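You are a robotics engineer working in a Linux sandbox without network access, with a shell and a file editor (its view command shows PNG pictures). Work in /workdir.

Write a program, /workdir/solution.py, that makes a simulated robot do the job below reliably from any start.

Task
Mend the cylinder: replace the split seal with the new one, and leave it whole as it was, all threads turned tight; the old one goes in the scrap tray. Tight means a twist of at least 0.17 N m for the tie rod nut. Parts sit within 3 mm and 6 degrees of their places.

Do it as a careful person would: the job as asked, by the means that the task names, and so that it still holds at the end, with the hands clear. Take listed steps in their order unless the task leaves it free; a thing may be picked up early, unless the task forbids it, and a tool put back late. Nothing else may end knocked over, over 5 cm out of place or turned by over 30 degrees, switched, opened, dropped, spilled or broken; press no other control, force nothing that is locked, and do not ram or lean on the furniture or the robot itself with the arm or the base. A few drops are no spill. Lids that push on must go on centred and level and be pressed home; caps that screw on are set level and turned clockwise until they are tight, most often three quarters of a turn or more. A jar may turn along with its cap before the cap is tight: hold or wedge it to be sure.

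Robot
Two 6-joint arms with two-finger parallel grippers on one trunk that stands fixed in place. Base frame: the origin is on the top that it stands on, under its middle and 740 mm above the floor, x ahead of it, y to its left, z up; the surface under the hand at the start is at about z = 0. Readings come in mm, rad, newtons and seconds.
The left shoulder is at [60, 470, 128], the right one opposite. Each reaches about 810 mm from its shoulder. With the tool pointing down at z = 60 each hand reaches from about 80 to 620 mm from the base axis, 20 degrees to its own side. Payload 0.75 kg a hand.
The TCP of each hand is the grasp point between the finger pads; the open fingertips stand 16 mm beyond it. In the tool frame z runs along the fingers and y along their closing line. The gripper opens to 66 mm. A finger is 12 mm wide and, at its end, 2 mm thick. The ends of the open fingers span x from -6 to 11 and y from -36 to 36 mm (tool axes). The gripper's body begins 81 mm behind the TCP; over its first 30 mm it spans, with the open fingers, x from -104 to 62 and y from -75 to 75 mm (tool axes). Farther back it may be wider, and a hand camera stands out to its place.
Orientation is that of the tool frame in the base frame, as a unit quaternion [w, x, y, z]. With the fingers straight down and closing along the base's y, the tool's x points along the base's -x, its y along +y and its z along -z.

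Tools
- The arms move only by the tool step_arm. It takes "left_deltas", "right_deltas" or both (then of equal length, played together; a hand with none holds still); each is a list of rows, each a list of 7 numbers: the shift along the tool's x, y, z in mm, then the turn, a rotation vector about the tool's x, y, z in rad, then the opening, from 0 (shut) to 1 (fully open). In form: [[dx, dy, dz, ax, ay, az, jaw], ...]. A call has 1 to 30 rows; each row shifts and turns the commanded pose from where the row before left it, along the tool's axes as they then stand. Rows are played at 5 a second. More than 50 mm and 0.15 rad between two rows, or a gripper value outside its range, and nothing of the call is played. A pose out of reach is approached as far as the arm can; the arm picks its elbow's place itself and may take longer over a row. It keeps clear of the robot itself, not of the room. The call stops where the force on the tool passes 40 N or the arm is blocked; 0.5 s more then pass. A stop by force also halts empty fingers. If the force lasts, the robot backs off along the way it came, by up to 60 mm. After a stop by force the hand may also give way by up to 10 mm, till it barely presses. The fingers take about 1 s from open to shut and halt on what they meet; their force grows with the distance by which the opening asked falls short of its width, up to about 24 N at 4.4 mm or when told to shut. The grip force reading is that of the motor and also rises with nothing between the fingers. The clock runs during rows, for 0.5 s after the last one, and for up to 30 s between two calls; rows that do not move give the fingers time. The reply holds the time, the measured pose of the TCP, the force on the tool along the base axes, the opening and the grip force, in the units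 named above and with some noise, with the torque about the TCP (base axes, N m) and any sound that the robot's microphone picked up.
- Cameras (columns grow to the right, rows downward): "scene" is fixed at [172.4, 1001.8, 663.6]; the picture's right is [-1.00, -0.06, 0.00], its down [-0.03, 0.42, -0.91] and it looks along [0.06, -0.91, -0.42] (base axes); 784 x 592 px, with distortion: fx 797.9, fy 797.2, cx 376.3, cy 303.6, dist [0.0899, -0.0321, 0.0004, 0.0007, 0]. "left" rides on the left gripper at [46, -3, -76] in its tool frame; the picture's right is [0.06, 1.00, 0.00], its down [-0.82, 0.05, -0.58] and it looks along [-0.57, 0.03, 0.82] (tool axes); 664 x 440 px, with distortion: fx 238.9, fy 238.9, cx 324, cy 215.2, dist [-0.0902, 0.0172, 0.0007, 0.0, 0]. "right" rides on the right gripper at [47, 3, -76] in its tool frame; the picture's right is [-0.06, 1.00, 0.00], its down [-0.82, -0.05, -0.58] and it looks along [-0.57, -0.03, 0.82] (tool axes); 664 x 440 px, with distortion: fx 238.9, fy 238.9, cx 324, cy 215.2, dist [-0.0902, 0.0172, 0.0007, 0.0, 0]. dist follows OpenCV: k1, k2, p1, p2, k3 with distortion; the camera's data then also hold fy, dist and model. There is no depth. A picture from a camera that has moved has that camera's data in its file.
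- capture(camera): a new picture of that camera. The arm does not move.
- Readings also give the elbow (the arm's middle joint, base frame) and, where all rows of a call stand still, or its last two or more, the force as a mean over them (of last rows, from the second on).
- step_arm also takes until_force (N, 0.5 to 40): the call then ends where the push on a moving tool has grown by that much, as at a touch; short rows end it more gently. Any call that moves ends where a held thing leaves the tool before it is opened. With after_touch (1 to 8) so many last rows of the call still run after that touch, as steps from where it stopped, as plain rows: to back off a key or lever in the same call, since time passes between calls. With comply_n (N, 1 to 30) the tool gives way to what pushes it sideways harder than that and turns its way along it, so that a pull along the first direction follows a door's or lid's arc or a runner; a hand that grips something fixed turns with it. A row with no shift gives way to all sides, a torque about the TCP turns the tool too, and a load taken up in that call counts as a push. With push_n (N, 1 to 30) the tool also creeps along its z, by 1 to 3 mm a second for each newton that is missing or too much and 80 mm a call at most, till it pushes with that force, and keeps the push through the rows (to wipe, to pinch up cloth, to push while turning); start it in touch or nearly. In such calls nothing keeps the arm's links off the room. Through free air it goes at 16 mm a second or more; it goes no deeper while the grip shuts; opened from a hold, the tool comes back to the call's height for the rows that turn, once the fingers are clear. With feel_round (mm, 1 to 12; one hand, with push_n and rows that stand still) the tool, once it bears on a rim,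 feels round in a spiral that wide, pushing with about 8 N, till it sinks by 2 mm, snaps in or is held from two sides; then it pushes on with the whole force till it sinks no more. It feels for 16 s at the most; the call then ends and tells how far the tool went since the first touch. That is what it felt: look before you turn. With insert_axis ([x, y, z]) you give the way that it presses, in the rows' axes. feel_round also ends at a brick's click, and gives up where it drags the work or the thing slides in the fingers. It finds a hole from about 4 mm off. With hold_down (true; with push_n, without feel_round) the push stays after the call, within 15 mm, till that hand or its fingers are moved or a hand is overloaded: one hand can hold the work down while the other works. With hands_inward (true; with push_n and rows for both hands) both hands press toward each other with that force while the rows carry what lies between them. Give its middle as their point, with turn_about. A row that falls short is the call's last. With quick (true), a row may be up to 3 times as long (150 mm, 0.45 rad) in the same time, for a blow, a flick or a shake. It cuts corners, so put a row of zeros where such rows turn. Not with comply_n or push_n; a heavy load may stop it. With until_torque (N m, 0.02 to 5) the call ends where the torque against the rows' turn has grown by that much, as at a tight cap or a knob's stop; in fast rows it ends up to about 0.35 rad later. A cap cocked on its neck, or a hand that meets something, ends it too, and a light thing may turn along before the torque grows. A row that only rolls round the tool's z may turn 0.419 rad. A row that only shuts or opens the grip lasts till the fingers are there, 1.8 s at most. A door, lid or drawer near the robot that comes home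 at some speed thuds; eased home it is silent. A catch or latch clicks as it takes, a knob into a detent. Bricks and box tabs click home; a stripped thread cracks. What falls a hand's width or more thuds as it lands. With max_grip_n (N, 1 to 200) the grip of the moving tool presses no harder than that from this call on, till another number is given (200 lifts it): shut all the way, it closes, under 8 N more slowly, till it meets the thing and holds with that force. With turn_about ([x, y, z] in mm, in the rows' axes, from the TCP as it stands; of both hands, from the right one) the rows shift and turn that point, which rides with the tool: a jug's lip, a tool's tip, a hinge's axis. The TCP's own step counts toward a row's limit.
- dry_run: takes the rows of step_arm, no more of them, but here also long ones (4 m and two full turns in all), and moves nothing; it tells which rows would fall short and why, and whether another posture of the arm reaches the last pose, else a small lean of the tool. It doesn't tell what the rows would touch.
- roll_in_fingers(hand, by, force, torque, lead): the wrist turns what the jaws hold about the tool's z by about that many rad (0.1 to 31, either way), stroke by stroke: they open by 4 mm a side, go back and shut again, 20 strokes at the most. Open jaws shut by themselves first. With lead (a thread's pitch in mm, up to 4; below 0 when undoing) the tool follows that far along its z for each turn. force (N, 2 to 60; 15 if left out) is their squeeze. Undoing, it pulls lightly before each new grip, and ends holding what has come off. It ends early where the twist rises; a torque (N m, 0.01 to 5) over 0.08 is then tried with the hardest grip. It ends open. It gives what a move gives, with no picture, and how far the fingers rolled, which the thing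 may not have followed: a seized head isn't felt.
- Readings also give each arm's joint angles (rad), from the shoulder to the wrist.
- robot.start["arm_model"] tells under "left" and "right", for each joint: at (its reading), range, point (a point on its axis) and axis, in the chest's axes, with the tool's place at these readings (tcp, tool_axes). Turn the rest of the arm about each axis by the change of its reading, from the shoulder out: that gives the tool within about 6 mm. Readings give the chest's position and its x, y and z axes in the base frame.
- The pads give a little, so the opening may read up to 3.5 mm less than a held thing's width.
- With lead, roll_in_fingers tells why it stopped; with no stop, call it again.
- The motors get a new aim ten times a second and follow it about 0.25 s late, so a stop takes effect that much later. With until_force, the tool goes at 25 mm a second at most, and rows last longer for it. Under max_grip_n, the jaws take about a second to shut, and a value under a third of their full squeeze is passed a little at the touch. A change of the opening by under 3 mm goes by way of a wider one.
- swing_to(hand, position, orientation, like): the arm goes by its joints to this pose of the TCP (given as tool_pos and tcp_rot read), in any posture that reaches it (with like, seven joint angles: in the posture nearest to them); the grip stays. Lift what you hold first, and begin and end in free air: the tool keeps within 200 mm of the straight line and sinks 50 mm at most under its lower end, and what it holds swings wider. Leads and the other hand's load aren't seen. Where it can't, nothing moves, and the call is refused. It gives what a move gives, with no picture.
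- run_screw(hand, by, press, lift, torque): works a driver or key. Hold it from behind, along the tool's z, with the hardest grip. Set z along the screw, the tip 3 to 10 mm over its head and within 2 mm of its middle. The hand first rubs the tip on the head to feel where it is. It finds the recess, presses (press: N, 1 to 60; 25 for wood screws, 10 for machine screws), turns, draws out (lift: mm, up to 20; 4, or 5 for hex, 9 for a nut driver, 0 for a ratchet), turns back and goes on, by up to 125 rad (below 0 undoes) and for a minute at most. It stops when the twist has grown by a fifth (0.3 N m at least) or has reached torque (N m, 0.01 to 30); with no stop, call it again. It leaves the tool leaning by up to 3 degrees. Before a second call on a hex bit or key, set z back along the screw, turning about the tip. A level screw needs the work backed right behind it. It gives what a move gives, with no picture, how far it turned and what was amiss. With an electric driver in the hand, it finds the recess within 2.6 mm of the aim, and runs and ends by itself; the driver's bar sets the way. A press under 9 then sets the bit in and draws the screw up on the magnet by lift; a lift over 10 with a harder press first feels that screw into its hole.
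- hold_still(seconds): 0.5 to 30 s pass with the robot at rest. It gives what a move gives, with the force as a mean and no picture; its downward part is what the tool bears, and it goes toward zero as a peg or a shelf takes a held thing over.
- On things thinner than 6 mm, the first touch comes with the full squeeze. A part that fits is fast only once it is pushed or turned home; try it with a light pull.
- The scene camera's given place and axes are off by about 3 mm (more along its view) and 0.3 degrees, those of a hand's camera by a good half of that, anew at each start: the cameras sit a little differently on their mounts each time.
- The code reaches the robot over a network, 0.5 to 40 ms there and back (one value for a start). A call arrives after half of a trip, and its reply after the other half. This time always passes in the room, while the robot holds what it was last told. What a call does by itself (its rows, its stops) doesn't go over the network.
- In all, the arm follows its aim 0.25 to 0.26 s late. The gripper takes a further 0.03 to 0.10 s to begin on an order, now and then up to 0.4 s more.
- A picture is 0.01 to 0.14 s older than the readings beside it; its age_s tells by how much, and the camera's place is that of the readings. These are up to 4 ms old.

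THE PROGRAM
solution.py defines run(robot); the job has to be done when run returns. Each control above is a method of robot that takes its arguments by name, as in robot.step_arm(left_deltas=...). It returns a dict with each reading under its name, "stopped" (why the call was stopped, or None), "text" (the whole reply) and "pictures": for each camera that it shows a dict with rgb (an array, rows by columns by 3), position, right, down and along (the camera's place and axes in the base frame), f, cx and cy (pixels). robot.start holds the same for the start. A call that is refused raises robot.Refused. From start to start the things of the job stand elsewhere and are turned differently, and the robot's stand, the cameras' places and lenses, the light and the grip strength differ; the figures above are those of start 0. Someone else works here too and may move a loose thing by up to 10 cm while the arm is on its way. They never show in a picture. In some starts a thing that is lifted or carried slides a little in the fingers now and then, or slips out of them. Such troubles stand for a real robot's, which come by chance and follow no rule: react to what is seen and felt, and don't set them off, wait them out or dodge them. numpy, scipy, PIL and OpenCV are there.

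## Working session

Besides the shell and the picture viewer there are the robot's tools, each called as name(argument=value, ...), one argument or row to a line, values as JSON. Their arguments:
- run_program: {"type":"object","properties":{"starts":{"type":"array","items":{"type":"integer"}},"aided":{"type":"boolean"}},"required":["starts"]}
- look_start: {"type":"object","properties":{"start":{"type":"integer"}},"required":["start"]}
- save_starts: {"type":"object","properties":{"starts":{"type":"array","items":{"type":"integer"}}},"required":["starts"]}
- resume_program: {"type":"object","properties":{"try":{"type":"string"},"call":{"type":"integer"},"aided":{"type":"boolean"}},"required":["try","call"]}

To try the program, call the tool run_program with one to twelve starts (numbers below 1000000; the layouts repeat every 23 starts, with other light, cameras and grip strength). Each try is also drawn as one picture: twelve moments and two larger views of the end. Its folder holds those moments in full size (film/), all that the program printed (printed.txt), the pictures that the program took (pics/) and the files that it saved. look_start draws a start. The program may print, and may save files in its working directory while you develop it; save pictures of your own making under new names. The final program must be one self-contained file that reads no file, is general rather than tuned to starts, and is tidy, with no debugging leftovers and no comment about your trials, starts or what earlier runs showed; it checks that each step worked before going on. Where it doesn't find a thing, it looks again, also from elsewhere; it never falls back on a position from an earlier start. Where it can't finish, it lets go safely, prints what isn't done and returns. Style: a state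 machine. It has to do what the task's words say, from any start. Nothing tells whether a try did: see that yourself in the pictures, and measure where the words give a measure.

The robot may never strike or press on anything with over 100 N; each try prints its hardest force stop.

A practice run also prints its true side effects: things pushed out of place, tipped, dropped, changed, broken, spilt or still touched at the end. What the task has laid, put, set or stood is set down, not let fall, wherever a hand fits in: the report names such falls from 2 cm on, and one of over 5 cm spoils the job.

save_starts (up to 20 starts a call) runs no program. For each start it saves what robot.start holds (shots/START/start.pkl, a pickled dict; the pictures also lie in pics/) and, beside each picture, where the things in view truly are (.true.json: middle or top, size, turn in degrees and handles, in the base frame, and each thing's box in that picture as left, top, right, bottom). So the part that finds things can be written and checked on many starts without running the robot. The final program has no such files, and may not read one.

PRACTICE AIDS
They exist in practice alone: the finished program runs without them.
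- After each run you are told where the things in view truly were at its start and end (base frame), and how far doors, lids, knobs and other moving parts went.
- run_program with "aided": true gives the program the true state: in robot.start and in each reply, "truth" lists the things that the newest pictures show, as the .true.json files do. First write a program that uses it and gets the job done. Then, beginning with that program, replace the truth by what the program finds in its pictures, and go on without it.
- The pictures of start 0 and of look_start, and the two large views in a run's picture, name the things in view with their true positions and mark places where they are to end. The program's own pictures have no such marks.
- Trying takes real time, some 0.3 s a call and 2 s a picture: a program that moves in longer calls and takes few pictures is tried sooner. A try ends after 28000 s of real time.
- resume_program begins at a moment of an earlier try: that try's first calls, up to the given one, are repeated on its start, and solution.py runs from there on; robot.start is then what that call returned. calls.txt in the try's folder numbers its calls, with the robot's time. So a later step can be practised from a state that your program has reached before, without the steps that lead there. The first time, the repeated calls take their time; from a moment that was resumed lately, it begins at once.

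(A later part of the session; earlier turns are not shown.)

run_program(
  starts=[115,116,117,118,119,120,121,122,123,124,125,126],
  aided=true,
)

```text
start 115: the program ran to its end; ended at 1439 s after 852 calls; force stops 0; side effects: none; picture: runs/029_start115/film.png
truly, at the start (base frame, mm): piston rod middle [243.0, 0.0, 98.0], turned -90.0 degrees; new seal middle [122.0, -71.0, 7.0], turned -128.0 degrees; cylinder barrel middle [243.0, 0.0, 74.0], turned -90.0 degrees; cylinder head middle [237.0, 0.0, 129.0], turned -90.0 degrees; tie rod nut middle [215.0, 28.0, 143.0], turned -90.0 degrees; tie rod nut middle [271.0, 28.0, 143.0], turned -90.0 degrees; tie rod nut middle [215.0, -28.0, 143.0], turned -90.0 degrees; tie rod nut middle [271.0, -28.0, 143.0], turned -90.0 degrees; scrap tray top [262.0, -176.0, 4.0], turned -56.0 degrees; scrap tray middle [262.0, -176.0, 11.0], turned -56.0 degrees; leaflet middle [571.0, -73.0, 133.0], turned -101.0 degrees; yellow-capped suction cup middle [68.0, -230.0, 22.0], turned -80.0 degrees
truly, at the end (base frame, mm): piston rod middle [243.0, 0.0, 98.0], turned -90.0 degrees; cylinder barrel middle [243.0, 0.0, 74.0], turned -90.0 degrees; cylinder head middle [237.0, 0.0, 130.0], turned -91.0 degrees; tie rod nut middle [215.0, 28.0, 143.0], turned -171.0 degrees; tie rod nut middle [271.0, 28.0, 143.0], turned 148.0 degrees; tie rod nut middle [215.0, -28.0, 143.0], turned -114.0 degrees; tie rod nut middle [271.0, -28.0, 143.0], turned -148.0 degrees; split seal middle [263.0, -178.0, 11.0], turned -121.0 degrees; scrap tray top [262.0, -176.0, 4.0], turned -56.0 degrees; brass stem nut middle [278.0, 480.0, 7.0], turned -90.0 degrees; bellows cup middle [348.0, 480.0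, 15.0], turned -90.0 degrees; backing plate middle [206.0, 550.0, 16.0], turned -90.0 degrees; brass stem nut middle [278.0, 545.0, 7.0], turned -90.0 degrees; plate rest middle [206.0, 550.0, 6.0], turned -90.0 degrees; bellows cup middle [348.0, 545.0, 15.0], turned -90.0 degrees; brass stem nut middle [278.0, 610.0, 7.0], turned -90.0 degrees
Setback: stopped in row 22 (left hand): the held thing left the tool; the commanded pose is now the measured one.
Setback: stopped in row 7 (left hand): the held thing left the tool; the commanded pose is now the measured one.
The cylinder has its new seal and is whole and tight; the split seal is in the scrap tray.

start 116: the program ran to its end; ended at 1303 s after 771 calls; force stops 0; side effects: none; picture: runs/029_start116/film.png
truly, at the start (base frame, mm): piston rod middle [243.0, -100.0, 98.0], turned -90.0 degrees; new seal middle [131.0, -213.0, 7.0], turned 105.0 degrees; cylinder barrel middle [243.0, -100.0, 74.0], turned -90.0 degrees; cylinder head middle [237.0, -100.0, 129.0], turned -90.0 degrees; tie rod nut middle [215.0, -72.0, 143.0], turned -90.0 degrees; tie rod nut middle [271.0, -72.0, 143.0], turned -90.0 degrees; tie rod nut middle [215.0, -128.0, 143.0], turned -90.0 degrees; tie rod nut middle [271.0, -128.0, 143.0], turned -90.0 degrees; scrap tray top [243.0, -390.0, 4.0], turned -90.0 degrees; bellows cup middle [348.0, 445.0, 15.0], turned -90.0 degrees; bellows cup middle [348.0, 510.0, 15.0], turned -90.0 degrees; brass stem nut middle [278.0, 445.0, 7.0], turned -90.0 degrees; brass stem nut middle [278.0, 510.0, 7.0], turned -90.0 degrees; backing plate middle [206.0, 450.0, 16.0], turned -90.0 degrees; bellows cup middle [348.0, 380.0, 15.0], turned -90.0 degrees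; brass stem nut middle [278.0, 380.0, 7.0], turned -90.0 degrees
truly, at the end (base frame, mm): piston rod middle [243.0, -100.0, 98.0], turned -91.0 degrees; new seal middle [243.0, -100.0, 57.0], turned -61.0 degrees; cylinder barrel middle [243.0, -100.0, 74.0], turned -90.0 degrees; cylinder head middle [237.0, -100.0, 130.0], turned -90.0 degrees; tie rod nut middle [215.0, -72.0, 143.0], turned -162.0 degrees; tie rod nut middle [271.0, -72.0, 143.0], turned 124.0 degrees; tie rod nut middle [215.0, -128.0, 143.0], turned -125.0 degrees; tie rod nut middle [271.0, -128.0, 143.0], turned -171.0 degrees; split seal middle [243.0, -389.0, 11.0], turned 76.0 degrees; scrap tray top [243.0, -390.0, 4.0], turned -90.0 degrees; backing plate middle [206.0, 450.0, 16.0], turned -90.0 degrees; brass stem nut middle [278.0, 380.0, 7.0], turned -90.0 degrees; scrap tray middle [243.0, -390.0, 11.0], turned -90.0 degrees; brass stem nut middle [278.0, 445.0, 7.0], turned -90.0 degrees; plate rest middle [206.0, 450.0, 6.0], turned -90.0 degrees; bellows cup middle [348.0, 380.0, 15.0], turned -90.0 degrees
Setback: the head is not as it was last seen.
The cylinder has its new seal and is whole and tight; the split seal is in the scrap tray.

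start 117: the program ran to its end; ended at 1301 s after 771 calls; force stops 0; side effects: none; picture: runs/029_start117/film.png
truly, at the start (base frame, mm): piston rod middle [243.0, -100.0, 98.0], turned -90.0 degrees; new seal middle [183.0, 10.0, 7.0], turned 108.0 degrees; cylinder barrel middle [243.0, -100.0, 74.0], turned -90.0 degrees; cylinder head middle [237.0, -100.0, 129.0], turned -90.0 degrees; tie rod nut middle [215.0, -72.0, 143.0], turned -90.0 degrees; tie rod nut middle [271.0, -72.0, 143.0], turned -90.0 degrees; tie rod nut middle [215.0, -128.0, 143.0], turned -90.0 degrees; tie rod nut middle [271.0, -128.0, 143.0], turned -90.0 degrees; scrap tray top [206.0, -347.0, 4.0], turned 132.0 degrees; scrap tray middle [206.0, -347.0, 11.0], turned 132.0 degrees; bellows cup middle [348.0, 445.0, 15.0], turned -90.0 degrees; bellows cup middle [348.0, 510.0, 15.0], turned -90.0 degrees; brass stem nut middle [278.0, 445.0, 7.0], turned -90.0 degrees; brass stem nut middle [278.0, 510.0, 7.0], turned -90.0 degrees; backing plate middle [206.0, 450.0, 16.0], turned -90.0 degrees; bellows cup middle [348.0, 380.0, 15.0], turned -90.0 degrees
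truly, at the end (base frame, mm): piston rod middle [243.0, -100.0, 98.0], turned -90.0 degrees; new seal middle [243.0, -100.0, 57.0], turned 122.0 degrees; cylinder barrel middle [243.0, -100.0, 74.0], turned -90.0 degrees; cylinder head middle [237.0, -100.0, 130.0], turned -90.0 degrees; tie rod nut middle [215.0, -72.0, 143.0], turned -163.0 degrees; tie rod nut middle [271.0, -72.0, 143.0], turned 96.0 degrees; tie rod nut middle [215.0, -128.0, 143.0], turned -132.0 degrees; tie rod nut middle [271.0, -128.0, 143.0], turned -173.0 degrees; split seal middle [209.0, -345.0, 11.0], turned 74.0 degrees; scrap tray top [206.0, -347.0, 4.0], turned 132.0 degrees; backing plate middle [206.0, 450.0, 16.0], turned -90.0 degrees; brass stem nut middle [278.0, 380.0, 7.0], turned -90.0 degrees; brass stem nut middle [278.0, 445.0, 7.0], turned -90.0 degrees; plate rest middle [206.0, 450.0, 6.0], turned -90.0 degrees; bellows cup middle [348.0, 380.0, 15.0], turned -90.0 degrees; bellows cup middle [348.0, 445.0, 15.0], turned -90.0 degrees
The cylinder has its new seal and is whole and tight; the split seal is in the scrap tray.

start 118: the program ran to its end; ended at 1323 s after 776 calls; force stops 0; side effects: none; picture: runs/029_start118/film.png
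truly, at the start (base frame, mm): piston rod middle [243.0, 0.0, 98.0], turned -90.0 degrees; new seal middle [76.0, -81.0, 7.0], turned 63.0 degrees; cylinder barrel middle [243.0, 0.0, 74.0], turned -90.0 degrees; cylinder head middle [237.0, 0.0, 129.0], turned -90.0 degrees; tie rod nut middle [215.0, 28.0, 143.0], turned -90.0 degrees; tie rod nut middle [271.0, 28.0, 143.0], turned -90.0 degrees; tie rod nut middle [215.0, -28.0, 143.0], turned -90.0 degrees; tie rod nut middle [271.0, -28.0, 143.0], turned -90.0 degrees; scrap tray top [243.0, -290.0, 4.0], turned -90.0 degrees; bellows cup middle [348.0, 480.0, 15.0], turned -90.0 degrees; scrap tray middle [243.0, -290.0, 11.0], turned -90.0 degrees; brass stem nut middle [278.0, 480.0, 7.0], turned -90.0 degrees; bellows cup middle [348.0, 545.0, 15.0], turned -90.0 degrees; brass stem nut middle [278.0, 545.0, 7.0], turned -90.0 degrees; backing plate middle [206.0, 550.0, 16.0], turned -90.0 degrees; bellows cup middle [348.0, 610.0, 15.0], turned -90.0 degrees
truly, at the end (base frame, mm): piston rod middle [243.0, 0.0, 98.0], turned -90.0 degrees; cylinder barrel middle [243.0, 0.0, 74.0], turned -91.0 degrees; cylinder head middle [237.0, 0.0, 130.0], turned -91.0 degrees; tie rod nut middle [215.0, 28.0, 143.0], turned -173.0 degrees; tie rod nut middle [271.0, 28.0, 143.0], turned 110.0 degrees; tie rod nut middle [215.0, -28.0, 143.0], turned -12.0 degrees; tie rod nut middle [271.0, -28.0, 143.0], turned -133.0 degrees; split seal middle [245.0, -293.0, 11.0], turned 87.0 degrees; scrap tray top [243.0, -290.0, 4.0], turned -90.0 degrees; brass stem nut middle [278.0, 480.0, 7.0], turned -90.0 degrees; bellows cup middle [348.0, 480.0, 15.0], turned -90.0 degrees; scrap tray middle [243.0, -290.0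, 11.0], turned -90.0 degrees; backing plate middle [206.0, 550.0, 16.0], turned -90.0 degrees; brass stem nut middle [278.0, 545.0, 7.0], turned -90.0 degrees; plate rest middle [206.0, 550.0, 6.0], turned -90.0 degrees; bellows cup middle [348.0, 545.0, 15.0], turned -90.0 degrees
Setback: the first nut is not as it was last seen.
The cylinder has its new seal and is whole and tight; the split seal is in the scrap tray.

start 119: the program ran to its end; ended at 902 s after 414 calls; force stops 0; side effects: none; picture: runs/029_start119/film.png
truly, at the start (base frame, mm): piston rod middle [243.0, 0.0, 98.0], turned -90.0 degrees; new seal middle [311.0, -159.0, 7.0], turned 177.0 degrees; cylinder barrel middle [243.0, 0.0, 74.0], turned -90.0 degrees; cylinder head middle [237.0, 0.0, 129.0], turned -90.0 degrees; tie rod nut middle [215.0, 28.0, 143.0], turned -90.0 degrees; tie rod nut middle [271.0, 28.0, 143.0], turned -90.0 degrees; tie rod nut middle [215.0, -28.0, 143.0], turned -90.0 degrees; tie rod nut middle [271.0, -28.0, 143.0], turned -90.0 degrees; scrap tray top [180.0, -187.0, 4.0], turned 7.0 degrees; scrap tray middle [180.0, -187.0, 11.0], turned 7.0 degrees; leaflet middle [517.0, -71.0, 133.0], turned -70.0 degrees; yellow-capped suction cup middle [68.0, -230.0, 22.0], turned -80.0 degrees
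truly, at the end (base frame, mm): piston rod middle [243.0, 0.0, 98.0], turned -90.0 degrees; new seal middle [311.0, -159.0, 7.0], turned 177.0 degrees; cylinder barrel middle [243.0, 0.0, 74.0], turned -90.0 degrees; cylinder head middle [237.0, 0.0, 130.0], turned -90.0 degrees; tie rod nut middle [215.0, 28.0, 143.0], turned -90.0 degrees; tie rod nut middle [263.0, 16.0, 147.0], turned -78.0 degrees; tie rod nut middle [215.0, -28.0, 143.0], turned -90.0 degrees; tie rod nut middle [271.0, -28.0, 143.0], turned -90.0 degrees; scrap tray top [180.0, -187.0, 4.0], turned 7.0 degrees; brass stem nut middle [278.0, 480.0, 7.0], turned -90.0 degrees; bellows cup middle [348.0, 480.0, 15.0], turned -90.0 degrees; backing plate middle [206.0, 550.0, 16.0], turned -90.0 degrees; brass stem nut middle [278.0, 545.0, 7.0], turned -90.0 degrees; plate rest middle [206.0, 550.0, 6.0], turned -90.0 degrees; bellows cup middle [348.0, 545.0, 15.0], turned -90.0 degrees; brass stem nut middle [278.0, 610.0, 7.0], turned -90.0 degrees
Setback: the first nut has left the fingers.
Setback: the first nut is not found.
Setback: the first nut is not found.
Setback: the first nut is not found.
Setback: the first nut is not found.
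Setback: the first nut is not found.
Setback: the first nut is not found.
Setback: the first nut is not found.
Setback: the first nut is not found.
Setback: the first nut is not found.
Setback: the first nut is not found.
Setback: the first nut is not found.
Not done: first nut (search), new seal (fetch), split seal (grip), barrel (grip), head (grip), fourth nut (unscrew), third nut (unscrew), second nut (unscrew)

start 120: the program ran to its end; ended at 1543 s after 898 calls; force stops 0; side effects: none; picture: runs/029_start120/film.png
truly, at the start (base frame, mm): piston rod middle [243.0, -100.0, 98.0], turned -90.0 degrees; new seal middle [356.0, -78.0, 7.0], turned -105.0 degrees; cylinder barrel middle [243.0, -100.0, 74.0], turned -90.0 degrees; cylinder head middle [237.0, -100.0, 129.0], turned -90.0 degrees; tie rod nut middle [215.0, -72.0, 143.0], turned -90.0 degrees; tie rod nut middle [271.0, -72.0, 143.0], turned -90.0 degrees; tie rod nut middle [215.0, -128.0, 143.0], turned -90.0 degrees; tie rod nut middle [271.0, -128.0, 143.0], turned -90.0 degrees; scrap tray top [230.0, -348.0, 4.0], turned -153.0 degrees; bellows cup middle [348.0, 445.0, 15.0], turned -90.0 degrees; bellows cup middle [348.0, 510.0, 15.0], turned -90.0 degrees; brass stem nut middle [278.0, 445.0, 7.0], turned -90.0 degrees; brass stem nut middle [278.0, 510.0, 7.0], turned -90.0 degrees; backing plate middle [206.0, 450.0, 16.0], turned -90.0 degrees; bellows cup middle [348.0, 380.0, 15.0], turned -90.0 degrees; brass stem nut middle [278.0, 380.0, 7.0], turned -90.0 degrees
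truly, at the end (base frame, mm): piston rod middle [243.0, -100.0, 98.0], turned -90.0 degrees; new seal middle [243.0, -100.0, 57.0], turned 6.0 degrees; cylinder barrel middle [243.0, -100.0, 74.0], turned -90.0 degrees; cylinder head middle [237.0, -100.0, 130.0], turned -90.0 degrees; tie rod nut middle [215.0, -72.0, 143.0], turned 10.0 degrees; tie rod nut middle [271.0, -72.0, 143.0], turned 85.0 degrees; tie rod nut middle [215.0, -128.0, 143.0], turned -123.0 degrees; tie rod nut middle [271.0, -128.0, 143.0], turned 53.0 degrees; split seal middle [226.0, -344.0, 11.0], turned 77.0 degrees; scrap tray top [230.0, -348.0, 4.0], turned -153.0 degrees; backing plate middle [206.0, 450.0, 16.0], turned -90.0 degrees; brass stem nut middle [278.0, 380.0, 7.0], turned -90.0 degrees; brass stem nut middle [278.0, 445.0, 7.0], turned -90.0 degrees; plate rest middle [206.0, 450.0, 6.0], turned -90.0 degrees; scrap tray middle [230.0, -348.0, 11.0], turned -153.0 degrees; bellows cup middle [348.0, 380.0, 15.0], turned -90.0 degrees
Setback: stopped in row 16 (right hand): the held thing left the tool; the commanded pose is now the measured one.
Setback: the new seal has swung in the fingers.
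Setback: the third nut has left the fingers.
Setback: the third nut is not as it was last seen.
Setback: the third nut is not as it was last seen.
The cylinder has its new seal and is whole and tight; the split seal is in the scrap tray.

start 121: the program ran to its end; ended at 1321 s after 772 calls; force stops 0; side effects: none; picture: runs/029_start121/film.png
truly, at the start (base frame, mm): piston rod middle [243.0, -100.0, 98.0], turned -90.0 degrees; new seal middle [76.0, -134.0, 7.0], turned -179.0 degrees; cylinder barrel middle [243.0, -100.0, 74.0], turned -90.0 degrees; cylinder head middle [237.0, -100.0, 129.0], turned -90.0 degrees; tie rod nut middle [215.0, -72.0, 143.0], turned -90.0 degrees; tie rod nut middle [271.0, -72.0, 143.0], turned -90.0 degrees; tie rod nut middle [215.0, -128.0, 143.0], turned -90.0 degrees; tie rod nut middle [271.0, -128.0, 143.0], turned -90.0 degrees; scrap tray top [209.0, -294.0, 4.0], turned 169.0 degrees; bellows cup middle [348.0, 445.0, 15.0], turned -90.0 degrees; bellows cup middle [348.0, 510.0, 15.0], turned -90.0 degrees; brass stem nut middle [278.0, 445.0, 7.0], turned -90.0 degrees; brass stem nut middle [278.0, 510.0, 7.0], turned -90.0 degrees; backing plate middle [206.0, 450.0, 16.0], turned -90.0 degrees; bellows cup middle [348.0, 380.0, 15.0], turned -90.0 degrees; brass stem nut middle [278.0, 380.0, 7.0], turned -90.0 degrees
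truly, at the end (base frame, mm): piston rod middle [243.0, -100.0, 98.0], turned -90.0 degrees; new seal middle [243.0, -99.0, 57.0], turned 15.0 degrees; cylinder barrel middle [243.0, -100.0, 74.0], turned -90.0 degrees; cylinder head middle [237.0, -99.0, 129.0], turned -90.0 degrees; tie rod nut middle [215.0, -72.0, 143.0], turned -132.0 degrees; tie rod nut middle [271.0, -72.0, 143.0], turned -152.0 degrees; tie rod nut middle [215.0, -128.0, 143.0], turned -171.0 degrees; tie rod nut middle [271.0, -128.0, 143.0], turned -149.0 degrees; split seal middle [212.0, -296.0, 11.0], turned -91.0 degrees; scrap tray top [209.0, -294.0, 4.0], turned 169.0 degrees; backing plate middle [206.0, 450.0, 16.0], turned -90.0 degrees; brass stem nut middle [278.0, 380.0, 7.0], turned -90.0 degrees; brass stem nut middle [278.0, 445.0, 7.0], turned -90.0 degrees; plate rest middle [206.0, 450.0, 6.0], turned -90.0 degrees; bellows cup middle [348.0, 380.0, 15.0], turned -90.0 degrees; bellows cup middle [348.0, 445.0, 15.0], turned -90.0 degrees
The cylinder has its new seal and is whole and tight; the split seal is in the scrap tray.

start 122: the program ran to its end; ended at 1299 s after 769 calls; force stops 0; side effects: none; picture: runs/029_start122/film.png
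truly, at the start (base frame, mm): piston rod middle [243.0, -100.0, 98.0], turned -90.0 degrees; new seal middle [135.0, -40.0, 7.0], turned 106.0 degrees; cylinder barrel middle [243.0, -100.0, 74.0], turned -90.0 degrees; cylinder head middle [237.0, -100.0, 129.0], turned -90.0 degrees; tie rod nut middle [215.0, -72.0, 143.0], turned -90.0 degrees; tie rod nut middle [271.0, -72.0, 143.0], turned -90.0 degrees; tie rod nut middle [215.0, -128.0, 143.0], turned -90.0 degrees; tie rod nut middle [271.0, -128.0, 143.0], turned -90.0 degrees; scrap tray top [203.0, -309.0, 4.0], turned -122.0 degrees; bellows cup middle [348.0, 445.0, 15.0], turned -90.0 degrees; bellows cup middle [348.0, 510.0, 15.0], turned -90.0 degrees; brass stem nut middle [278.0, 445.0, 7.0], turned -90.0 degrees; brass stem nut middle [278.0, 510.0, 7.0], turned -90.0 degrees; backing plate middle [206.0, 450.0, 16.0], turned -90.0 degrees; bellows cup middle [348.0, 380.0, 15.0], turned -90.0 degrees; brass stem nut middle [278.0, 380.0, 7.0], turned -90.0 degrees
truly, at the end (base frame, mm): piston rod middle [243.0, -100.0, 98.0], turned -90.0 degrees; new seal middle [243.0, -100.0, 57.0], turned 152.0 degrees; cylinder barrel middle [243.0, -100.0, 74.0], turned -90.0 degrees; cylinder head middle [237.0, -99.0, 130.0], turned -90.0 degrees; tie rod nut middle [215.0, -72.0, 143.0], turned -75.0 degrees; tie rod nut middle [271.0, -72.0, 143.0], turned 69.0 degrees; tie rod nut middle [215.0, -128.0, 143.0], turned -166.0 degrees; tie rod nut middle [271.0, -128.0, 143.0], turned -155.0 degrees; split seal middle [205.0, -311.0, 11.0], turned 89.0 degrees; scrap tray top [203.0, -309.0, 4.0], turned -122.0 degrees; backing plate middle [206.0, 450.0, 16.0], turned -90.0 degrees;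 brass stem nut middle [278.0, 380.0, 7.0], turned -90.0 degrees; brass stem nut middle [278.0, 445.0, 7.0], turned -90.0 degrees; plate rest middle [206.0, 450.0, 6.0], turned -90.0 degrees; bellows cup middle [348.0, 380.0, 15.0], turned -90.0 degrees; bellows cup middle [348.0, 445.0, 15.0], turned -90.0 degrees
The cylinder has its new seal and is whole and tight; the split seal is in the scrap tray.

start 123: the program ran to its end; ended at 1398 s after 859 calls; force stops 0; side effects: none; picture: runs/029_start123/film.png
truly, at the start (base frame, mm): piston rod middle [243.0, -100.0, 98.0], turned -90.0 degrees; new seal middle [102.0, -105.0, 7.0], turned -154.0 degrees; cylinder barrel middle [243.0, -100.0, 74.0], turned -90.0 degrees; cylinder head middle [237.0, -100.0, 129.0], turned -90.0 degrees; tie rod nut middle [215.0, -72.0, 143.0], turned -90.0 degrees; tie rod nut middle [271.0, -72.0, 143.0], turned -90.0 degrees; tie rod nut middle [215.0, -128.0, 143.0], turned -90.0 degrees; tie rod nut middle [271.0, -128.0, 143.0], turned -90.0 degrees; scrap tray top [243.0, -390.0, 4.0], turned -90.0 degrees; bellows cup middle [348.0, 445.0, 15.0], turned -90.0 degrees; bellows cup middle [348.0, 510.0, 15.0], turned -90.0 degrees; brass stem nut middle [278.0, 445.0, 7.0], turned -90.0 degrees; brass stem nut middle [278.0, 510.0, 7.0], turned -90.0 degrees; scrap tray middle [243.0, -390.0, 11.0], turned -90.0 degrees; backing plate middle [206.0, 450.0, 16.0], turned -90.0 degrees; bellows cup middle [348.0, 380.0, 15.0], turned -90.0 degrees
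truly, at the end (base frame, mm): piston rod middle [243.0, -100.0, 98.0], turned -90.0 degrees; new seal middle [243.0, -100.0, 57.0], turned 56.0 degrees; cylinder barrel middle [243.0, -100.0, 74.0], turned -90.0 degrees; cylinder head middle [237.0, -99.0, 130.0], turned -90.0 degrees; tie rod nut middle [215.0, -72.0, 143.0], turned -148.0 degrees; tie rod nut middle [271.0, -72.0, 143.0], turned 158.0 degrees; tie rod nut middle [215.0, -128.0, 143.0], turned -83.0 degrees; tie rod nut middle [271.0, -128.0, 143.0], turned -142.0 degrees; split seal middle [245.0, -388.0, 11.0], turned -125.0 degrees; scrap tray top [243.0, -390.0, 4.0], turned -90.0 degrees; backing plate middle [206.0, 450.0, 16.0], turned -90.0 degrees; brass stem nut middle [278.0, 380.0, 7.0], turned -90.0 degrees; scrap tray middle [243.0, -390.0, 11.0], turned -90.0 degrees; brass stem nut middle [278.0, 445.0, 7.0], turned -90.0 degrees; plate rest middle [206.0, 450.0, 6.0], turned -90.0 degrees; bellows cup middle [348.0, 380.0, 15.0], turned -90.0 degrees
Setback: the fingers are 18 mm apart, not on the second nut.
Setback: the twist on the second nut has only reached 0.10 N m.
The cylinder has its new seal and is whole and tight; the split seal is in the scrap tray.

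start 124: the program ran to its end; ended at 1347 s after 792 calls; force stops 0; side effects: none; picture: runs/029_start124/film.png
truly, at the start (base frame, mm): piston rod middle [243.0, -100.0, 98.0], turned -90.0 degrees; new seal middle [59.0, -147.0, 7.0], turned -18.0 degrees; cylinder barrel middle [243.0, -100.0, 74.0], turned -90.0 degrees; cylinder head middle [237.0, -100.0, 129.0], turned -90.0 degrees; tie rod nut middle [215.0, -72.0, 143.0], turned -90.0 degrees; tie rod nut middle [271.0, -72.0, 143.0], turned -90.0 degrees; tie rod nut middle [215.0, -128.0, 143.0], turned -90.0 degrees; tie rod nut middle [271.0, -128.0, 143.0], turned -90.0 degrees; scrap tray top [243.0, -390.0, 4.0], turned -90.0 degrees; bellows cup middle [348.0, 445.0, 15.0], turned -90.0 degrees; bellows cup middle [348.0, 510.0, 15.0], turned -90.0 degrees; bellows cup middle [348.0, 380.0, 15.0], turned -90.0 degrees; scrap tray middle [243.0, -390.0, 11.0], turned -90.0 degrees; brass stem nut middle [278.0, 445.0, 7.0], turned -90.0 degrees; brass stem nut middle [278.0, 510.0, 7.0], turned -90.0 degrees; brass stem nut middle [278.0, 380.0, 7.0], turned -90.0 degrees
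truly, at the end (base frame, mm): piston rod middle [243.0, -100.0, 98.0], turned -90.0 degrees; cylinder barrel middle [243.0, -100.0, 74.0], turned -90.0 degrees; cylinder head middle [237.0, -99.0, 129.0], turned -90.0 degrees; tie rod nut middle [215.0, -72.0, 143.0], turned 100.0 degrees; tie rod nut middle [271.0, -72.0, 143.0], turned 101.0 degrees; tie rod nut middle [215.0, -128.0, 143.0], turned -40.0 degrees; tie rod nut middle [271.0, -128.0, 143.0], turned -162.0 degrees; split seal middle [246.0, -394.0, 11.0], turned 61.0 degrees; scrap tray top [243.0, -390.0, 4.0], turned -90.0 degrees; backing plate middle [206.0, 450.0, 16.0], turned -90.0 degrees; scrap tray middle [243.0, -390.0, 11.0], turned -90.0 degrees; brass stem nut middle [278.0, 380.0, 7.0], turned -90.0 degrees; brass stem nut middle [278.0, 445.0, 7.0], turned -90.0 degrees; plate rest middle [206.0, 450.0, 6.0], turned -90.0 degrees; bellows cup middle [348.0, 380.0, 15.0], turned -90.0 degrees; bellows cup middle [348.0, 445.0, 15.0], turned -90.0 degrees
The cylinder has its new seal and is whole and tight; the split seal is in the scrap tray.

start 125: the program ran to its end; ended at 1449 s after 877 calls; force stops 0; side effects: none; picture: runs/029_start125/film.png
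truly, at the start (base frame, mm): piston rod middle [243.0, 0.0, 98.0], turned -90.0 degrees; new seal middle [132.0, -129.0, 7.0], turned -86.0 degrees; cylinder barrel middle [243.0, 0.0, 74.0], turned -90.0 degrees; cylinder head middle [237.0, 0.0, 129.0], turned -90.0 degrees; tie rod nut middle [215.0, 28.0, 143.0], turned -90.0 degrees; tie rod nut middle [271.0, 28.0, 143.0], turned -90.0 degrees; tie rod nut middle [215.0, -28.0, 143.0], turned -90.0 degrees; tie rod nut middle [271.0, -28.0, 143.0], turned -90.0 degrees; scrap tray top [243.0, -290.0, 4.0], turned -90.0 degrees; leaflet middle [510.0, 6.0, 133.0], turned -93.0 degrees; scrap tray middle [243.0, -290.0, 11.0], turned -90.0 degrees; yellow-capped suction cup middle [68.0, -230.0, 22.0], turned -80.0 degrees
truly, at the end (base frame, mm): piston rod middle [243.0, 0.0, 98.0], turned -90.0 degrees; cylinder barrel middle [243.0, 0.0, 74.0], turned -90.0 degrees; cylinder head middle [237.0, 0.0, 130.0], turned -91.0 degrees; tie rod nut middle [215.0, 28.0, 143.0], turned -176.0 degrees; tie rod nut middle [271.0, 28.0, 143.0], turned 90.0 degrees; tie rod nut middle [215.0, -28.0, 143.0], turned -136.0 degrees; tie rod nut middle [271.0, -28.0, 143.0], turned -58.0 degrees; split seal middle [244.0, -295.0, 11.0], turned 90.0 degrees; scrap tray top [243.0, -290.0, 4.0], turned -90.0 degrees; brass stem nut middle [278.0, 480.0, 7.0], turned -90.0 degrees; bellows cup middle [348.0, 480.0, 15.0], turned -90.0 degrees; scrap tray middle [243.0, -290.0, 11.0], turned -90.0 degrees; backing plate middle [206.0, 550.0, 16.0], turned -90.0 degrees; brass stem nut middle [278.0, 545.0, 7.0], turned -90.0 degrees; plate rest middle [206.0, 550.0, 6.0], turned -90.0 degrees; bellows cup middle [348.0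, 545.0, 15.0], turned -90.0 degrees
Setback: the fourth nut is not as it was last seen.
Setback: the fourth nut is not as it was last seen.
Setback: the twist on the second nut has only reached 0.22 N m.
The cylinder has its new seal and is whole and tight; the split seal is in the scrap tray.

start 126: the program ran to its end; ended at 1381 s after 810 calls; force stops 0; side effects: none; picture: runs/029_start126/film.png
truly, at the start (base frame, mm): piston rod middle [243.0, 0.0, 98.0], turned -90.0 degrees; new seal middle [108.0, -55.0, 7.0], turned -174.0 degrees; cylinder barrel middle [243.0, 0.0, 74.0], turned -90.0 degrees; cylinder head middle [237.0, 0.0, 129.0], turned -90.0 degrees; tie rod nut middle [215.0, 28.0, 143.0], turned -90.0 degrees; tie rod nut middle [271.0, 28.0, 143.0], turned -90.0 degrees; tie rod nut middle [215.0, -28.0, 143.0], turned -90.0 degrees; tie rod nut middle [271.0, -28.0, 143.0], turned -90.0 degrees; scrap tray top [286.0, -146.0, 4.0], turned 92.0 degrees; scrap tray middle [286.0, -146.0, 11.0], turned 92.0 degrees; leaflet middle [531.0, 74.0, 133.0], turned -74.0 degrees
truly, at the end (base frame, mm): piston rod middle [243.0, 0.0, 98.0], turned -90.0 degrees; cylinder barrel middle [243.0, 0.0, 74.0], turned -90.0 degrees; cylinder head middle [237.0, 0.0, 130.0], turned -90.0 degrees; tie rod nut middle [215.0, 28.0, 143.0], turned -161.0 degrees; tie rod nut middle [271.0, 28.0, 143.0], turned 84.0 degrees; tie rod nut middle [215.0, -28.0, 143.0], turned -166.0 degrees; tie rod nut middle [271.0, -28.0, 143.0], turned 180.0 degrees; split seal middle [288.0, -148.0, 11.0], turned 132.0 degrees; scrap tray top [286.0, -146.0, 4.0], turned 92.0 degrees; brass stem nut middle [278.0, 480.0, 7.0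], turned -90.0 degrees; bellows cup middle [348.0, 480.0, 15.0], turned -90.0 degrees; backing plate middle [206.0, 550.0, 16.0], turned -90.0 degrees; brass stem nut middle [278.0, 545.0, 7.0], turned -90.0 degrees; plate rest middle [206.0, 550.0, 6.0], turned -90.0 degrees; bellows cup middle [348.0, 545.0, 15.0], turned -90.0 degrees; brass stem nut middle [278.0, 610.0, 7.0], turned -90.0 degrees
The cylinder has its new seal and is whole and tight; the split seal is in the scrap tray.
```

```bash
cd /workdir; head -60 runs/029_start119/log.txt | cut -c1-260; ls runs/029_start119 | head -80
```

```text
== SURVEY None call 0 t 0 cpu 1
  cylinder [242.4  -0.2   0. ] 0.3097205423167836 [([243.0, 0.0], [22.0, 174.0], -90.0, 0)]
  cylinder [242.4  -0.2   0. ] 0.2971596123554086 [([243.0, 0.0], [22.0, 174.0], -90.0, 0)]
  sight 5 l 0.74/363 fix [-5.9 -9.8  5.6 -4.6  1.4  4.8] at [245.2 389.8 305.5]
  sight 7 l 0.90/402 fix [ 0.3  2.8 -2.7 -0.4  0.7  0.2] at [247.6 231.4 285.5]
  sight 9 l 0.84/402 fix [ 2.5  2.1  0.  -0.5  0.3  0.1] at [254.8  61.5 279.6]
  sight 12 r 0.67/357 fix [-6.1 -2.9  0.9  0.4  2.7  0.9] at [ 244.2 -401.8  299.7]
  sight 14 r 0.85/401 fix [ 6.  -2.3  0.8  0.   0.4  0.5] at [ 257.2 -232.4  291.9]
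  sight 16 r 0.84/408 fix [ 1.4 -0.2  1.4  0.3  0.2  0.2] at [251.4 -58.  277.2]
  standing new seal True 96 81 69 88 95 82 0.76/46 [ 312.  -159.6    0.1    0.3    0. ] [([311.0, -159.0], [0.0, 14.0], 177.0, 0)] None
  tray True [ 179. -188.    0.    5.    0.] [([180.0, -187.0], [0.0, 22.0], 7.0, 0)]
== UNSCREW first nut call 17 t 47.1 cpu 61
  travel l 18 19 [270.9  28.1 205. ] heading -65 q [1.16, 0.53, 0.91, -0.11, 1.73, -0.08] miss [ 2.3  1.3 -6.3]
  sight 20 l 0.80/379 fix [ 0.2 -0.2 -0.2 -0.3  0.2  0.2] at [273.4  29.3 198.5]
  sight 22 l 0.80/396 fix [ 0.1  0.1  0.   0.  -0.  -0.1] at [268.6  27.8 168.9]
  settle True 1 [-0.7  0.4 -2.   0.5 -0.4 -0. ]
  move 24 z 159.0 miss [-1.1 -0.8  1.9 -0.3  0.1  0.1] F [  7.1 -17.6   3.4]
  settle False 6 [-0.1  1.2 -1.2 -0.  -0.1  0.1]
  roll 34 -5.70 5.68 M -0.01 w 21.9 g 33.7 [270.1  28.6 161.8]
  roll 39 -5.70 5.68 M 0.02 w 21.1 g 32.5 [270.4  28.1 163. ]
  roll 44 -5.70 5.69 M -0.03 w 21.1 g 33.3 [270.2  28.9 164.6]
  roll 49 -5.70 5.69 M -0.07 w 21.1 g 32.6 [270.3  28.5 166. ]
  roll 54 -5.70 5.68 M -0.01 w 21.0 g 32.8 [270.5  28.  168.1]
  roll 59 -5.70 5.69 M -0.03 w 20.9 g 33.8 [270.4  28.5 169.3]
  roll 64 -5.70 5.69 M 0.01 w 21.1 g 32.6 [270.4  28.  170.8]
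  take 66 21.1 32.9 [-0.3 -0.  14.9]
  move 67 z 181.9 miss [ 0.  -0.4  1.1 -0.2 -0.1 -0. ] F [-5.2 12.6 -5. ]
== LIFT first nut call 67 t 160.1 cpu 62
  move 68 z 197.9 miss [-0.9 -0.2 -0.  -0.2 -0.1  0.1] F [-5.6 13.6 -7.5]
  sight 69 l  fix [0. 0. 0. 0. 0. 0.] at [269.9  27.8 197.9] load [270.1  27.8 166.    0.4   0.3] slid [0. 0. 0. 0. 0. 0.] [([263.0, 16.0], [129.0, 165.0], -78.0, 105)]
   PRINT Setback: the first nut has left the fingers.
   FAILED -> RECOVER
== RECOVER first nut call 69 t 161.5 cpu 63
   ! 70 ['stopped in row 1 (left hand): the held thing left the tool; the commanded pose is now the measured one']
  move 74 z 205.0 miss [-0.1  0.1 -0.5  0.   0.2 -0.1] F [-7.7 16.4 -6.1]
== SEARCH first nut call 74 t 166.0 cpu 63
  travel l 74 76 [244.4  82.  270. ] heading -65 q [1.17, 0.31, 1.03, -0.1, 1.82, -0.08] miss [ 0.8 -1.6  0.8]
  sight 77 l 0.81/344 fix [-0.2  0.2 -0.2 -0.1  0.   0.1] at [245.   80.7 270.7]
  mounted first nut 0.09/33 0.21/33 0.11/36 False rise -110.0 [ 0.2  0.1  6.8 -0.   0.1  0. ] [([263.0, 16.0], [129.0, 165.0], -78.0, 105)] [([243.0, 0.0], [22.0, 174.0], -90.0, 0)]
  standing first nut False 0 0 0 0 0 0 0 0 0 0 0 0 0 0 0 50 0 0 0 0 0 0 0 0 0 0 0.00/0 [270.   27.8  22.    0.7 180. ] [([263.0, 16.0], [129.0, 165.0], -78.0, 105)] None
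  travel l 77 78 [327. 123. 270.] heading -53 q [0.95, 0.34, 0.96, -0.09, 1.84, -0.08] miss [ 2.1 -0.6  2. ]
  sight 79 l 0.80/405 fix [ 0.1 -0.1 -0.3  0.   0.2 -0. ] at [329.2 122.3 271.7]
  mounted first nut 0.23/31 0.22/32 0.09/32 False rise -110.0 [ 0.   0.  -0.2 -0.  -0.   0. ] [([263.0, 16.0], [129.0, 165.0], -78.0, 105)] [([243.0, 0.0], [22.0, 174.0], -90.0, 0)]
  standing first nut False 0 0 0 0 0 0 0 0 0 0 0 0 0 0 0 0 0 0 0 0 0 0 0 0 0 0 0.00/0 [270.   27.8  22.    0.7 180. ] [([263.0, 16.0], [129.0, 165.0], -78.0, 105)] None
  travel l 79 80 [236.7 207.6 270. ] heading -56 q [1.02, -0.12, 1.58, -0.11, 1.69, -0.07] miss [-1.2  1.1 -0.4]
  sight 81 l 1.00/68 fix [-0.1  0.1 -0.2  0.1  0.  -0. ] at [235.4 208.8 269.4]
  mounted first nut 0.00/0 0.00/0 0.00/0 False rise -110.0 [0. 0. 0. 0. 0. 0.] [([263.0, 16.0], [129.0, 165.0], -78.0, 105)] [([243.0, 0.0], [22.0, 174.0], -90.0, 0)]
  standing first nut False  [270.   27.8  22.    0.7 180. ] [([263.0, 16.0], [129.0, 165.0], -78.0, 105)] None
  travel l 81 82 [129.5  86.8 270. ] heading -80 q [1.44, 0.15, 1.24, -0.11, 1.76, -0.08] miss [-4.1 -1.4  2.9]
  sight 83 l 0.85/232 fix [-0.  -0.2  0.2 -0.1 -0.1 -0.1] at [125.4  85.3 273.1]
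  mounted first nut 0.00/0 0.00/0 0.00/0 False rise -110.0 [0. 0. 0. 0. 0. 0.] [([263.0, 16.0], [129.0, 165.0], -78.0, 105)] [([243.0, 0.0], [22.0, 174.0], -90.0, 0)]
  standing first nut False  [270.   27.8  22.    0.7 180. ] [([263.0, 16.0], [129.0, 165.0], -78.0, 105)] None
  travel l 83 84 [250.6 400.2 300. ] heading -90 q [0.38, -0.47, 1.78, -0.08, 1.83, -1.3] miss [-0.1  1.7 -0. ]
  travel r 84 85 [ 240.3 -154.3  270. ] heading 60 q [1.09, 0.04, 1.4, -0.04, 1.67, 0.05] miss [ 2.2  1.6 -3.2]
  sight 86 r 0.85/343 fix [ 0.1  0.3  0.4 -0.   0.1  0. ] at [ 242.7 -152.4  267.2]
  mounted first nut 0.10/29 0.00/29 0.00/29 False rise -110.0 [-0.1  0.1  0.5 -0.  -0.   0. ] [([263.0, 16.0], [129.0, 165.0], -78.0, 105)] [([243.0, 0.0], [22.0, 174.0], -90.0, 0)]
  standing first nut False 100 0 0 100 100 100 0 0 0 0 0 0 0 0 0 100 100 100 100 100 100 0 0 0 0 0 100 16 16 35 18 8 21 18 9 9 18 21 25 18 5 18 5 22 14 4 29 12 17 14 29 10 11 21 0 0 0 9 0 12 23 9 5 23 4 0 9 0 0 11 19 23 17 17 25 17 9 10 16 5 0.05/19 [270.   27
  travel r 86 87 [ 250.6 -399.8  300. ] heading 90 q [0.39, -0.51, 1.82, -0.02, 1.8, -1.15] miss [-2.5  0.2 -1.6]
  travel l 87 88 [416.6 256.6 270. ] heading -31 q [0.58, 0.25, 1.11, -0.11, 1.8, -0.08] miss [ 2.6 -0.5 -1.9]
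  sight 89 l 0.81/304 fix [-0.1  0.6  0.3 -0.1  0.1 -0.1] at [419.1 256.8 268.4]
calls.txt
film
film.png
log.txt
pics
printed.txt
replies.txt
solution.py
state0.pkl
state102.pkl
state105.pkl
state133.pkl
state136.pkl
state164.pkl
state167.pkl
state17.pkl
state195.pkl
state198.pkl
state226.pkl
state229.pkl
state257.pkl
state260.pkl
state288.pkl
state291.pkl
state319.pkl
state322.pkl
state350.pkl
state353.pkl
state381.pkl
state384.pkl
state412.pkl
state413.pkl
state67.pkl
state69.pkl
state74.pkl
view100.pkl
view102.pkl
view108.pkl
view110.pkl
view112.pkl
view114.pkl
view117.pkl
view12.pkl
view120.pkl
view122.pkl
view124.pkl
view126.pkl
view129.pkl
view131.pkl
view133.pkl
view139.pkl
view14.pkl
view141.pkl
view143.pkl
view145.pkl
view148.pkl
view151.pkl
view153.pkl
view155.pkl
view157.pkl
view16.pkl
view160.pkl
view162.pkl
view164.pkl
view170.pkl
view172.pkl
view174.pkl
view176.pkl
view179.pkl
view182.pkl
view184.pkl
view186.pkl
view188.pkl
view191.pkl
view193.pkl
view195.pkl
view20.pkl
view201.pkl
view203.pkl
view205.pkl
```

View /workdir/runs/029_start119/film.png

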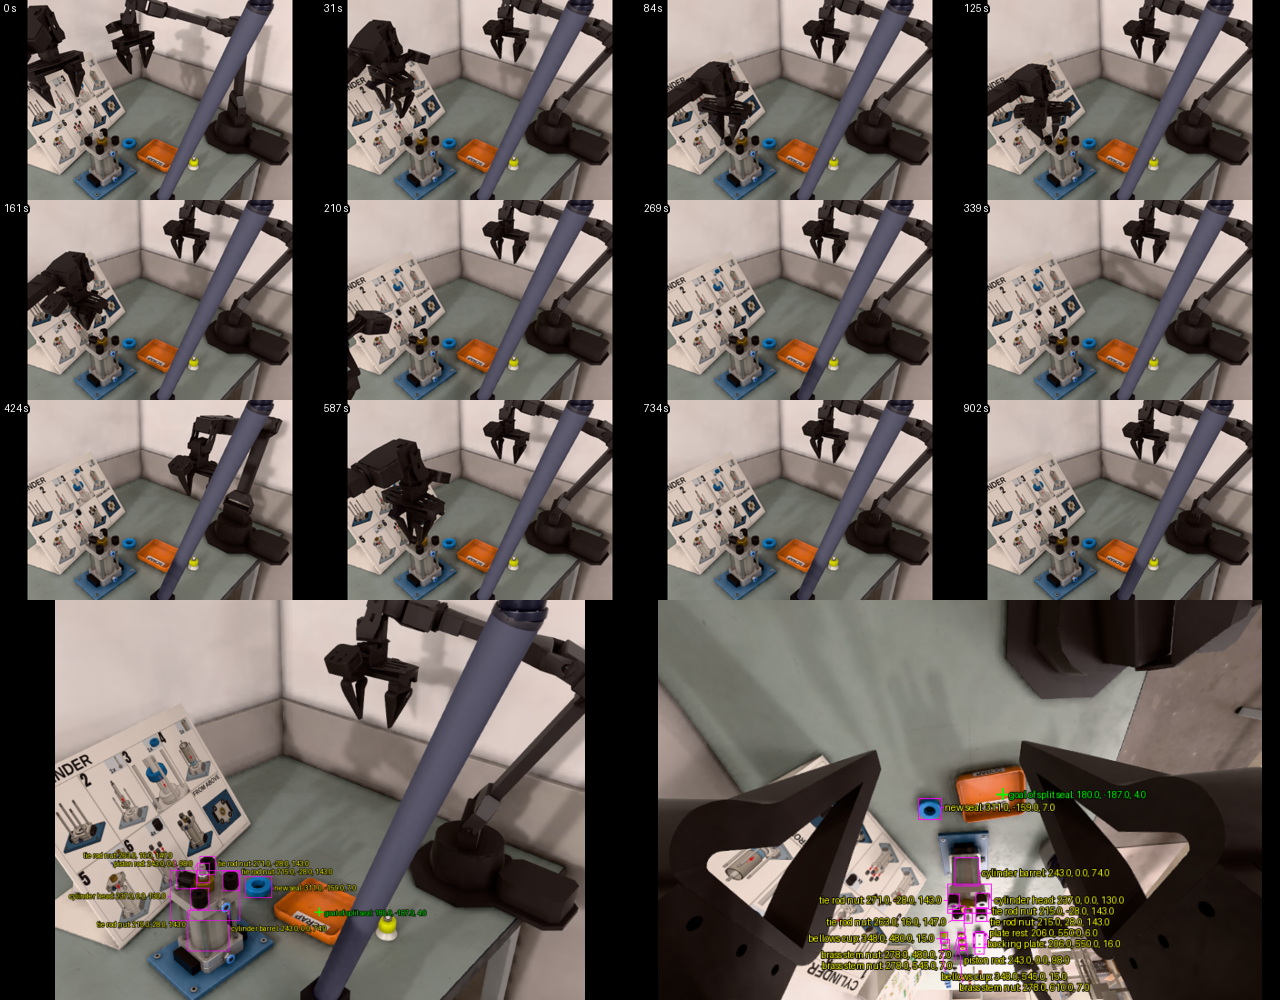

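```bash
cd /workdir/tools; cat ov.py; cat zoom.py; cat vis.py; cat ../src/c_models.py; python3 ov.py 1 029_start119 69 77 79 86
```

```text
from vis import *
def load(run,n):
    pic,cam,tool,op,C,parts,truth=pickle.load(open(f'/workdir/runs/{run}/view{n}.pkl','rb'))
    pic['rgb']=cv2.imdecode(pic['rgb'],1)
    v=View(pic); v.camera=cam; Fingers(op).hide(v,tool); return v,tool,C,parts,truth
def draw(v,bodies,box=(0,0,664,440),sc=1,gamma=.7):
    d=[(v.project(apply(T,visible_edges(v,S,T,[b for b in bodies if b[0] is not S])[:,:3])),c) for (S,T),c in zip(bodies,[(0,0,255),(0,255,0),(255,0,255),(255,255,0)]*3)]
    return zoom(v.rgb,box,sc,gamma,0,d)
if __name__=='__main__':
    ims=[]
    for a in sys.argv[2:]:
        if '_' in a: run=a; continue
        v=load(run,a)[0]; ims.append(cv2.putText(zoom(v.rgb,(0,0,664,440),float(sys.argv[1]),.7,0),a,(5,15),0,.5,(0,255,255)))
    tile(ims,2 if len(ims)<5 else 3,'/workdir/v/a.png')
import cv2, numpy as np
def zoom(rgb,box,sc,gamma=1.0,grid=10,draw=None):
    l,t,r,b=box
    im=(255*(rgb[t:b,l:r]/255.)**gamma).astype(np.uint8)
    im=cv2.resize(im,None,fx=sc,fy=sc,interpolation=cv2.INTER_CUBIC)[:,:,::-1].copy()
    f=lambda u,v:(int(round(((u-l)+.5)*sc-.5)),int(round(((v-t)+.5)*sc-.5)))
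    if grid:
        for u in range((l//grid+1)*grid,r,grid):
            cv2.line(im,f(u,t),f(u,t+1.5),(0,255,255),1)
            if u%(2*grid)==0: cv2.putText(im,str(u),(f(u,t)[0]-12,22),0,.4,(0,255,255))
            for v in range((t//grid+1)*grid,b,grid): cv2.circle(im,f(u,v),1,(0,255,255),-1)
        for v in range((t//grid+1)*grid,b,grid):
            if v%(2*grid)==0: cv2.putText(im,str(v),(0,f(l,v)[1]+4),0,.4,(0,255,255))
    for pts,col in (draw or []):
        for u,v in pts:
            if np.isfinite(u+v) and abs(u)<5000 and abs(v)<5000: cv2.circle(im,f(u,v),1,col,-1)
    return im
def tile(ims,cols,name):
    h=max(i.shape[0] for i in ims); w=max(i.shape[1] for i in ims)
    M=np.zeros((h*((len(ims)+cols-1)//cols),w*cols,3),np.uint8)
    for k,i in enumerate(ims): M[(k//cols)*h:(k//cols)*h+i.shape[0],(k%cols)*w:(k%cols)*w+i.shape[1]]=i
    cv2.imwrite(name,M)
import sys,pickle,glob,os
sys.path.insert(0,'/workdir/tools')
for f in sorted(glob.glob('/workdir/src/*.py')): exec(open(f).read())
from zoom import *
np.set_printoptions(suppress=True,linewidth=200,precision=2)
# --------------------------------------------------------------------------------------
# The shapes of the fingers and of the parts
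# --------------------------------------------------------------------------------------

# One finger in the tool's frame, y counted outward from the opening: ridge, tip and back edge.
RIDGE, TIP_OUTER, TIP_NEAR, TIP_FAR, BACK = np.array(
    [[18.8, 22.5, -35], [8.4, 1.25, 15.9], [8.1, 0.1, 15.9], [-1.35, -0.05, 15.4], [-22.85, 5.8, -45]])


class Fingers:
    """Both fingers at a given opening, as a solid that Fit can use."""

    def __init__(self, opening):
        self.sides = [(np.array([1, sign, 1]), sign * opening / 2 * Y) for sign in (-1, 1)]

    def outline(self, eye, spacing):
        lines = ((RIDGE, TIP_OUTER, X + Y + Z), (TIP_NEAR, TIP_FAR, Z - Y), (TIP_FAR, BACK, -X - Y))
        return np.vstack([line_points(a * flip + offset, b * flip + offset, spacing, out * flip, DARK)[1:-1]
                          for flip, offset in self.sides for a, b, out in lines])

    def crossing(self, eye, ways):
        return np.zeros(len(ways)), np.zeros(len(ways))

    def hide(self, view, tool):
        """Marks the part of the view that the fingers cover."""
        shoulder = 0.75 * RIDGE + 0.25 * TIP_OUTER
        corners = np.array([shoulder + 90 * Y, shoulder, TIP_OUTER, TIP_NEAR, TIP_FAR, BACK,
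                            BACK + [-7, 2, -20], BACK + [-7, 130, -20]])
        border = np.linspace(corners, np.roll(corners, -1, 0), 8, endpoint=False, axis=1).reshape(-1, 3)
        view.hidden[:] = 0
        for flip, offset in self.sides:
            polygon = view.project(apply(tool, border * flip + offset))
            cv2.fillPoly(view.hidden, [np.round(polygon).astype(np.int32)], 1)
        view.hidden = cv2.dilate(view.hidden, np.ones((5, 5), np.uint8))


def box(half_x, half_y, chamfer=0.0, at=(0, 0)):
    """Corners of a rectangle, anticlockwise, perhaps with its corners cut off."""
    a, b, c = half_x, half_y, chamfer
    half = [(a, c - b), (a, b - c), (a - c, b), (c - a, b)] if chamfer else [(a, -b), (a, b)]
    return np.array(half + [(-x, -y) for x, y in half]) + at


TIE_RODS = np.array([(28, 28), (-28, 28), (-28, -28), (28, -28)], float)

# The fixed base, in its own frame: z = 0 is the bench, the axis of the cylinder is x = y = 0.
BASE = ([Prism(box(59.5, 79.4), 0, 10.2, BLUE), Prism(box(38.2, 38.2, 5.4), 10, 34, ANY, "tsc")]
        + [Round(5, 10, 12.5, YELLOW, at=(48 * i, 68 * j)) for i in (-1, 1) for j in (-1, 1)]
        + [Prism(box(24.1, 7.7, at=(0, 45.7 * j)), 10, 27.5, DARK) for j in (-1, 1)]
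        + [Round(3.75, 34, 141.5, ANY, "s", at=corner) for corner in TIE_RODS])

# The loose parts, each with z = 0 at its foot.
ROD_SEAT = 22.0
ROD = [Round(24.35, 12, 28, ANY, "s"), Round(10.5, 28, 43, ANY, ""), Round(8, 43, 136.8, ANY, "st"),
       Round(4.7, 136.8, 151, ANY, "s")]
NEW_SEAL, OLD_SEAL = ([Round(24.05, 0.5, 12.6, kind, bore=13), Round(22.8, 12.6, 14, kind, "th", bore=13)]
                      for kind in (BLUE, YELLOW))
BARREL = [Round(28.2, 0, 79.3, ANY, "tbsch", bore=24.9)]
HEAD = ([Prism(box(38, 38, 5), 4.6, 22.5, ANY, "tbsc"), Round(14.55, 22.5, 39.5, YELLOW, "tbsh", bore=9.2)]
        + [Round(4.8, 22, 22.5, ANY, "h", at=corner, bore=4.75) for corner in TIE_RODS])
NUT = [Silhouette([Round(11.05, 4.4, 21.8, DARK), Round(7.75, 0.2, 4.4, DARK, "bs")])]
NUT_FACE = [Round(10.25, 22, 22.05, ANY, "b"), Round(5.5, 22, 22.05, DARK, "tb"), Round(4.15, 22, 22.05, DARK, "tb")]
```

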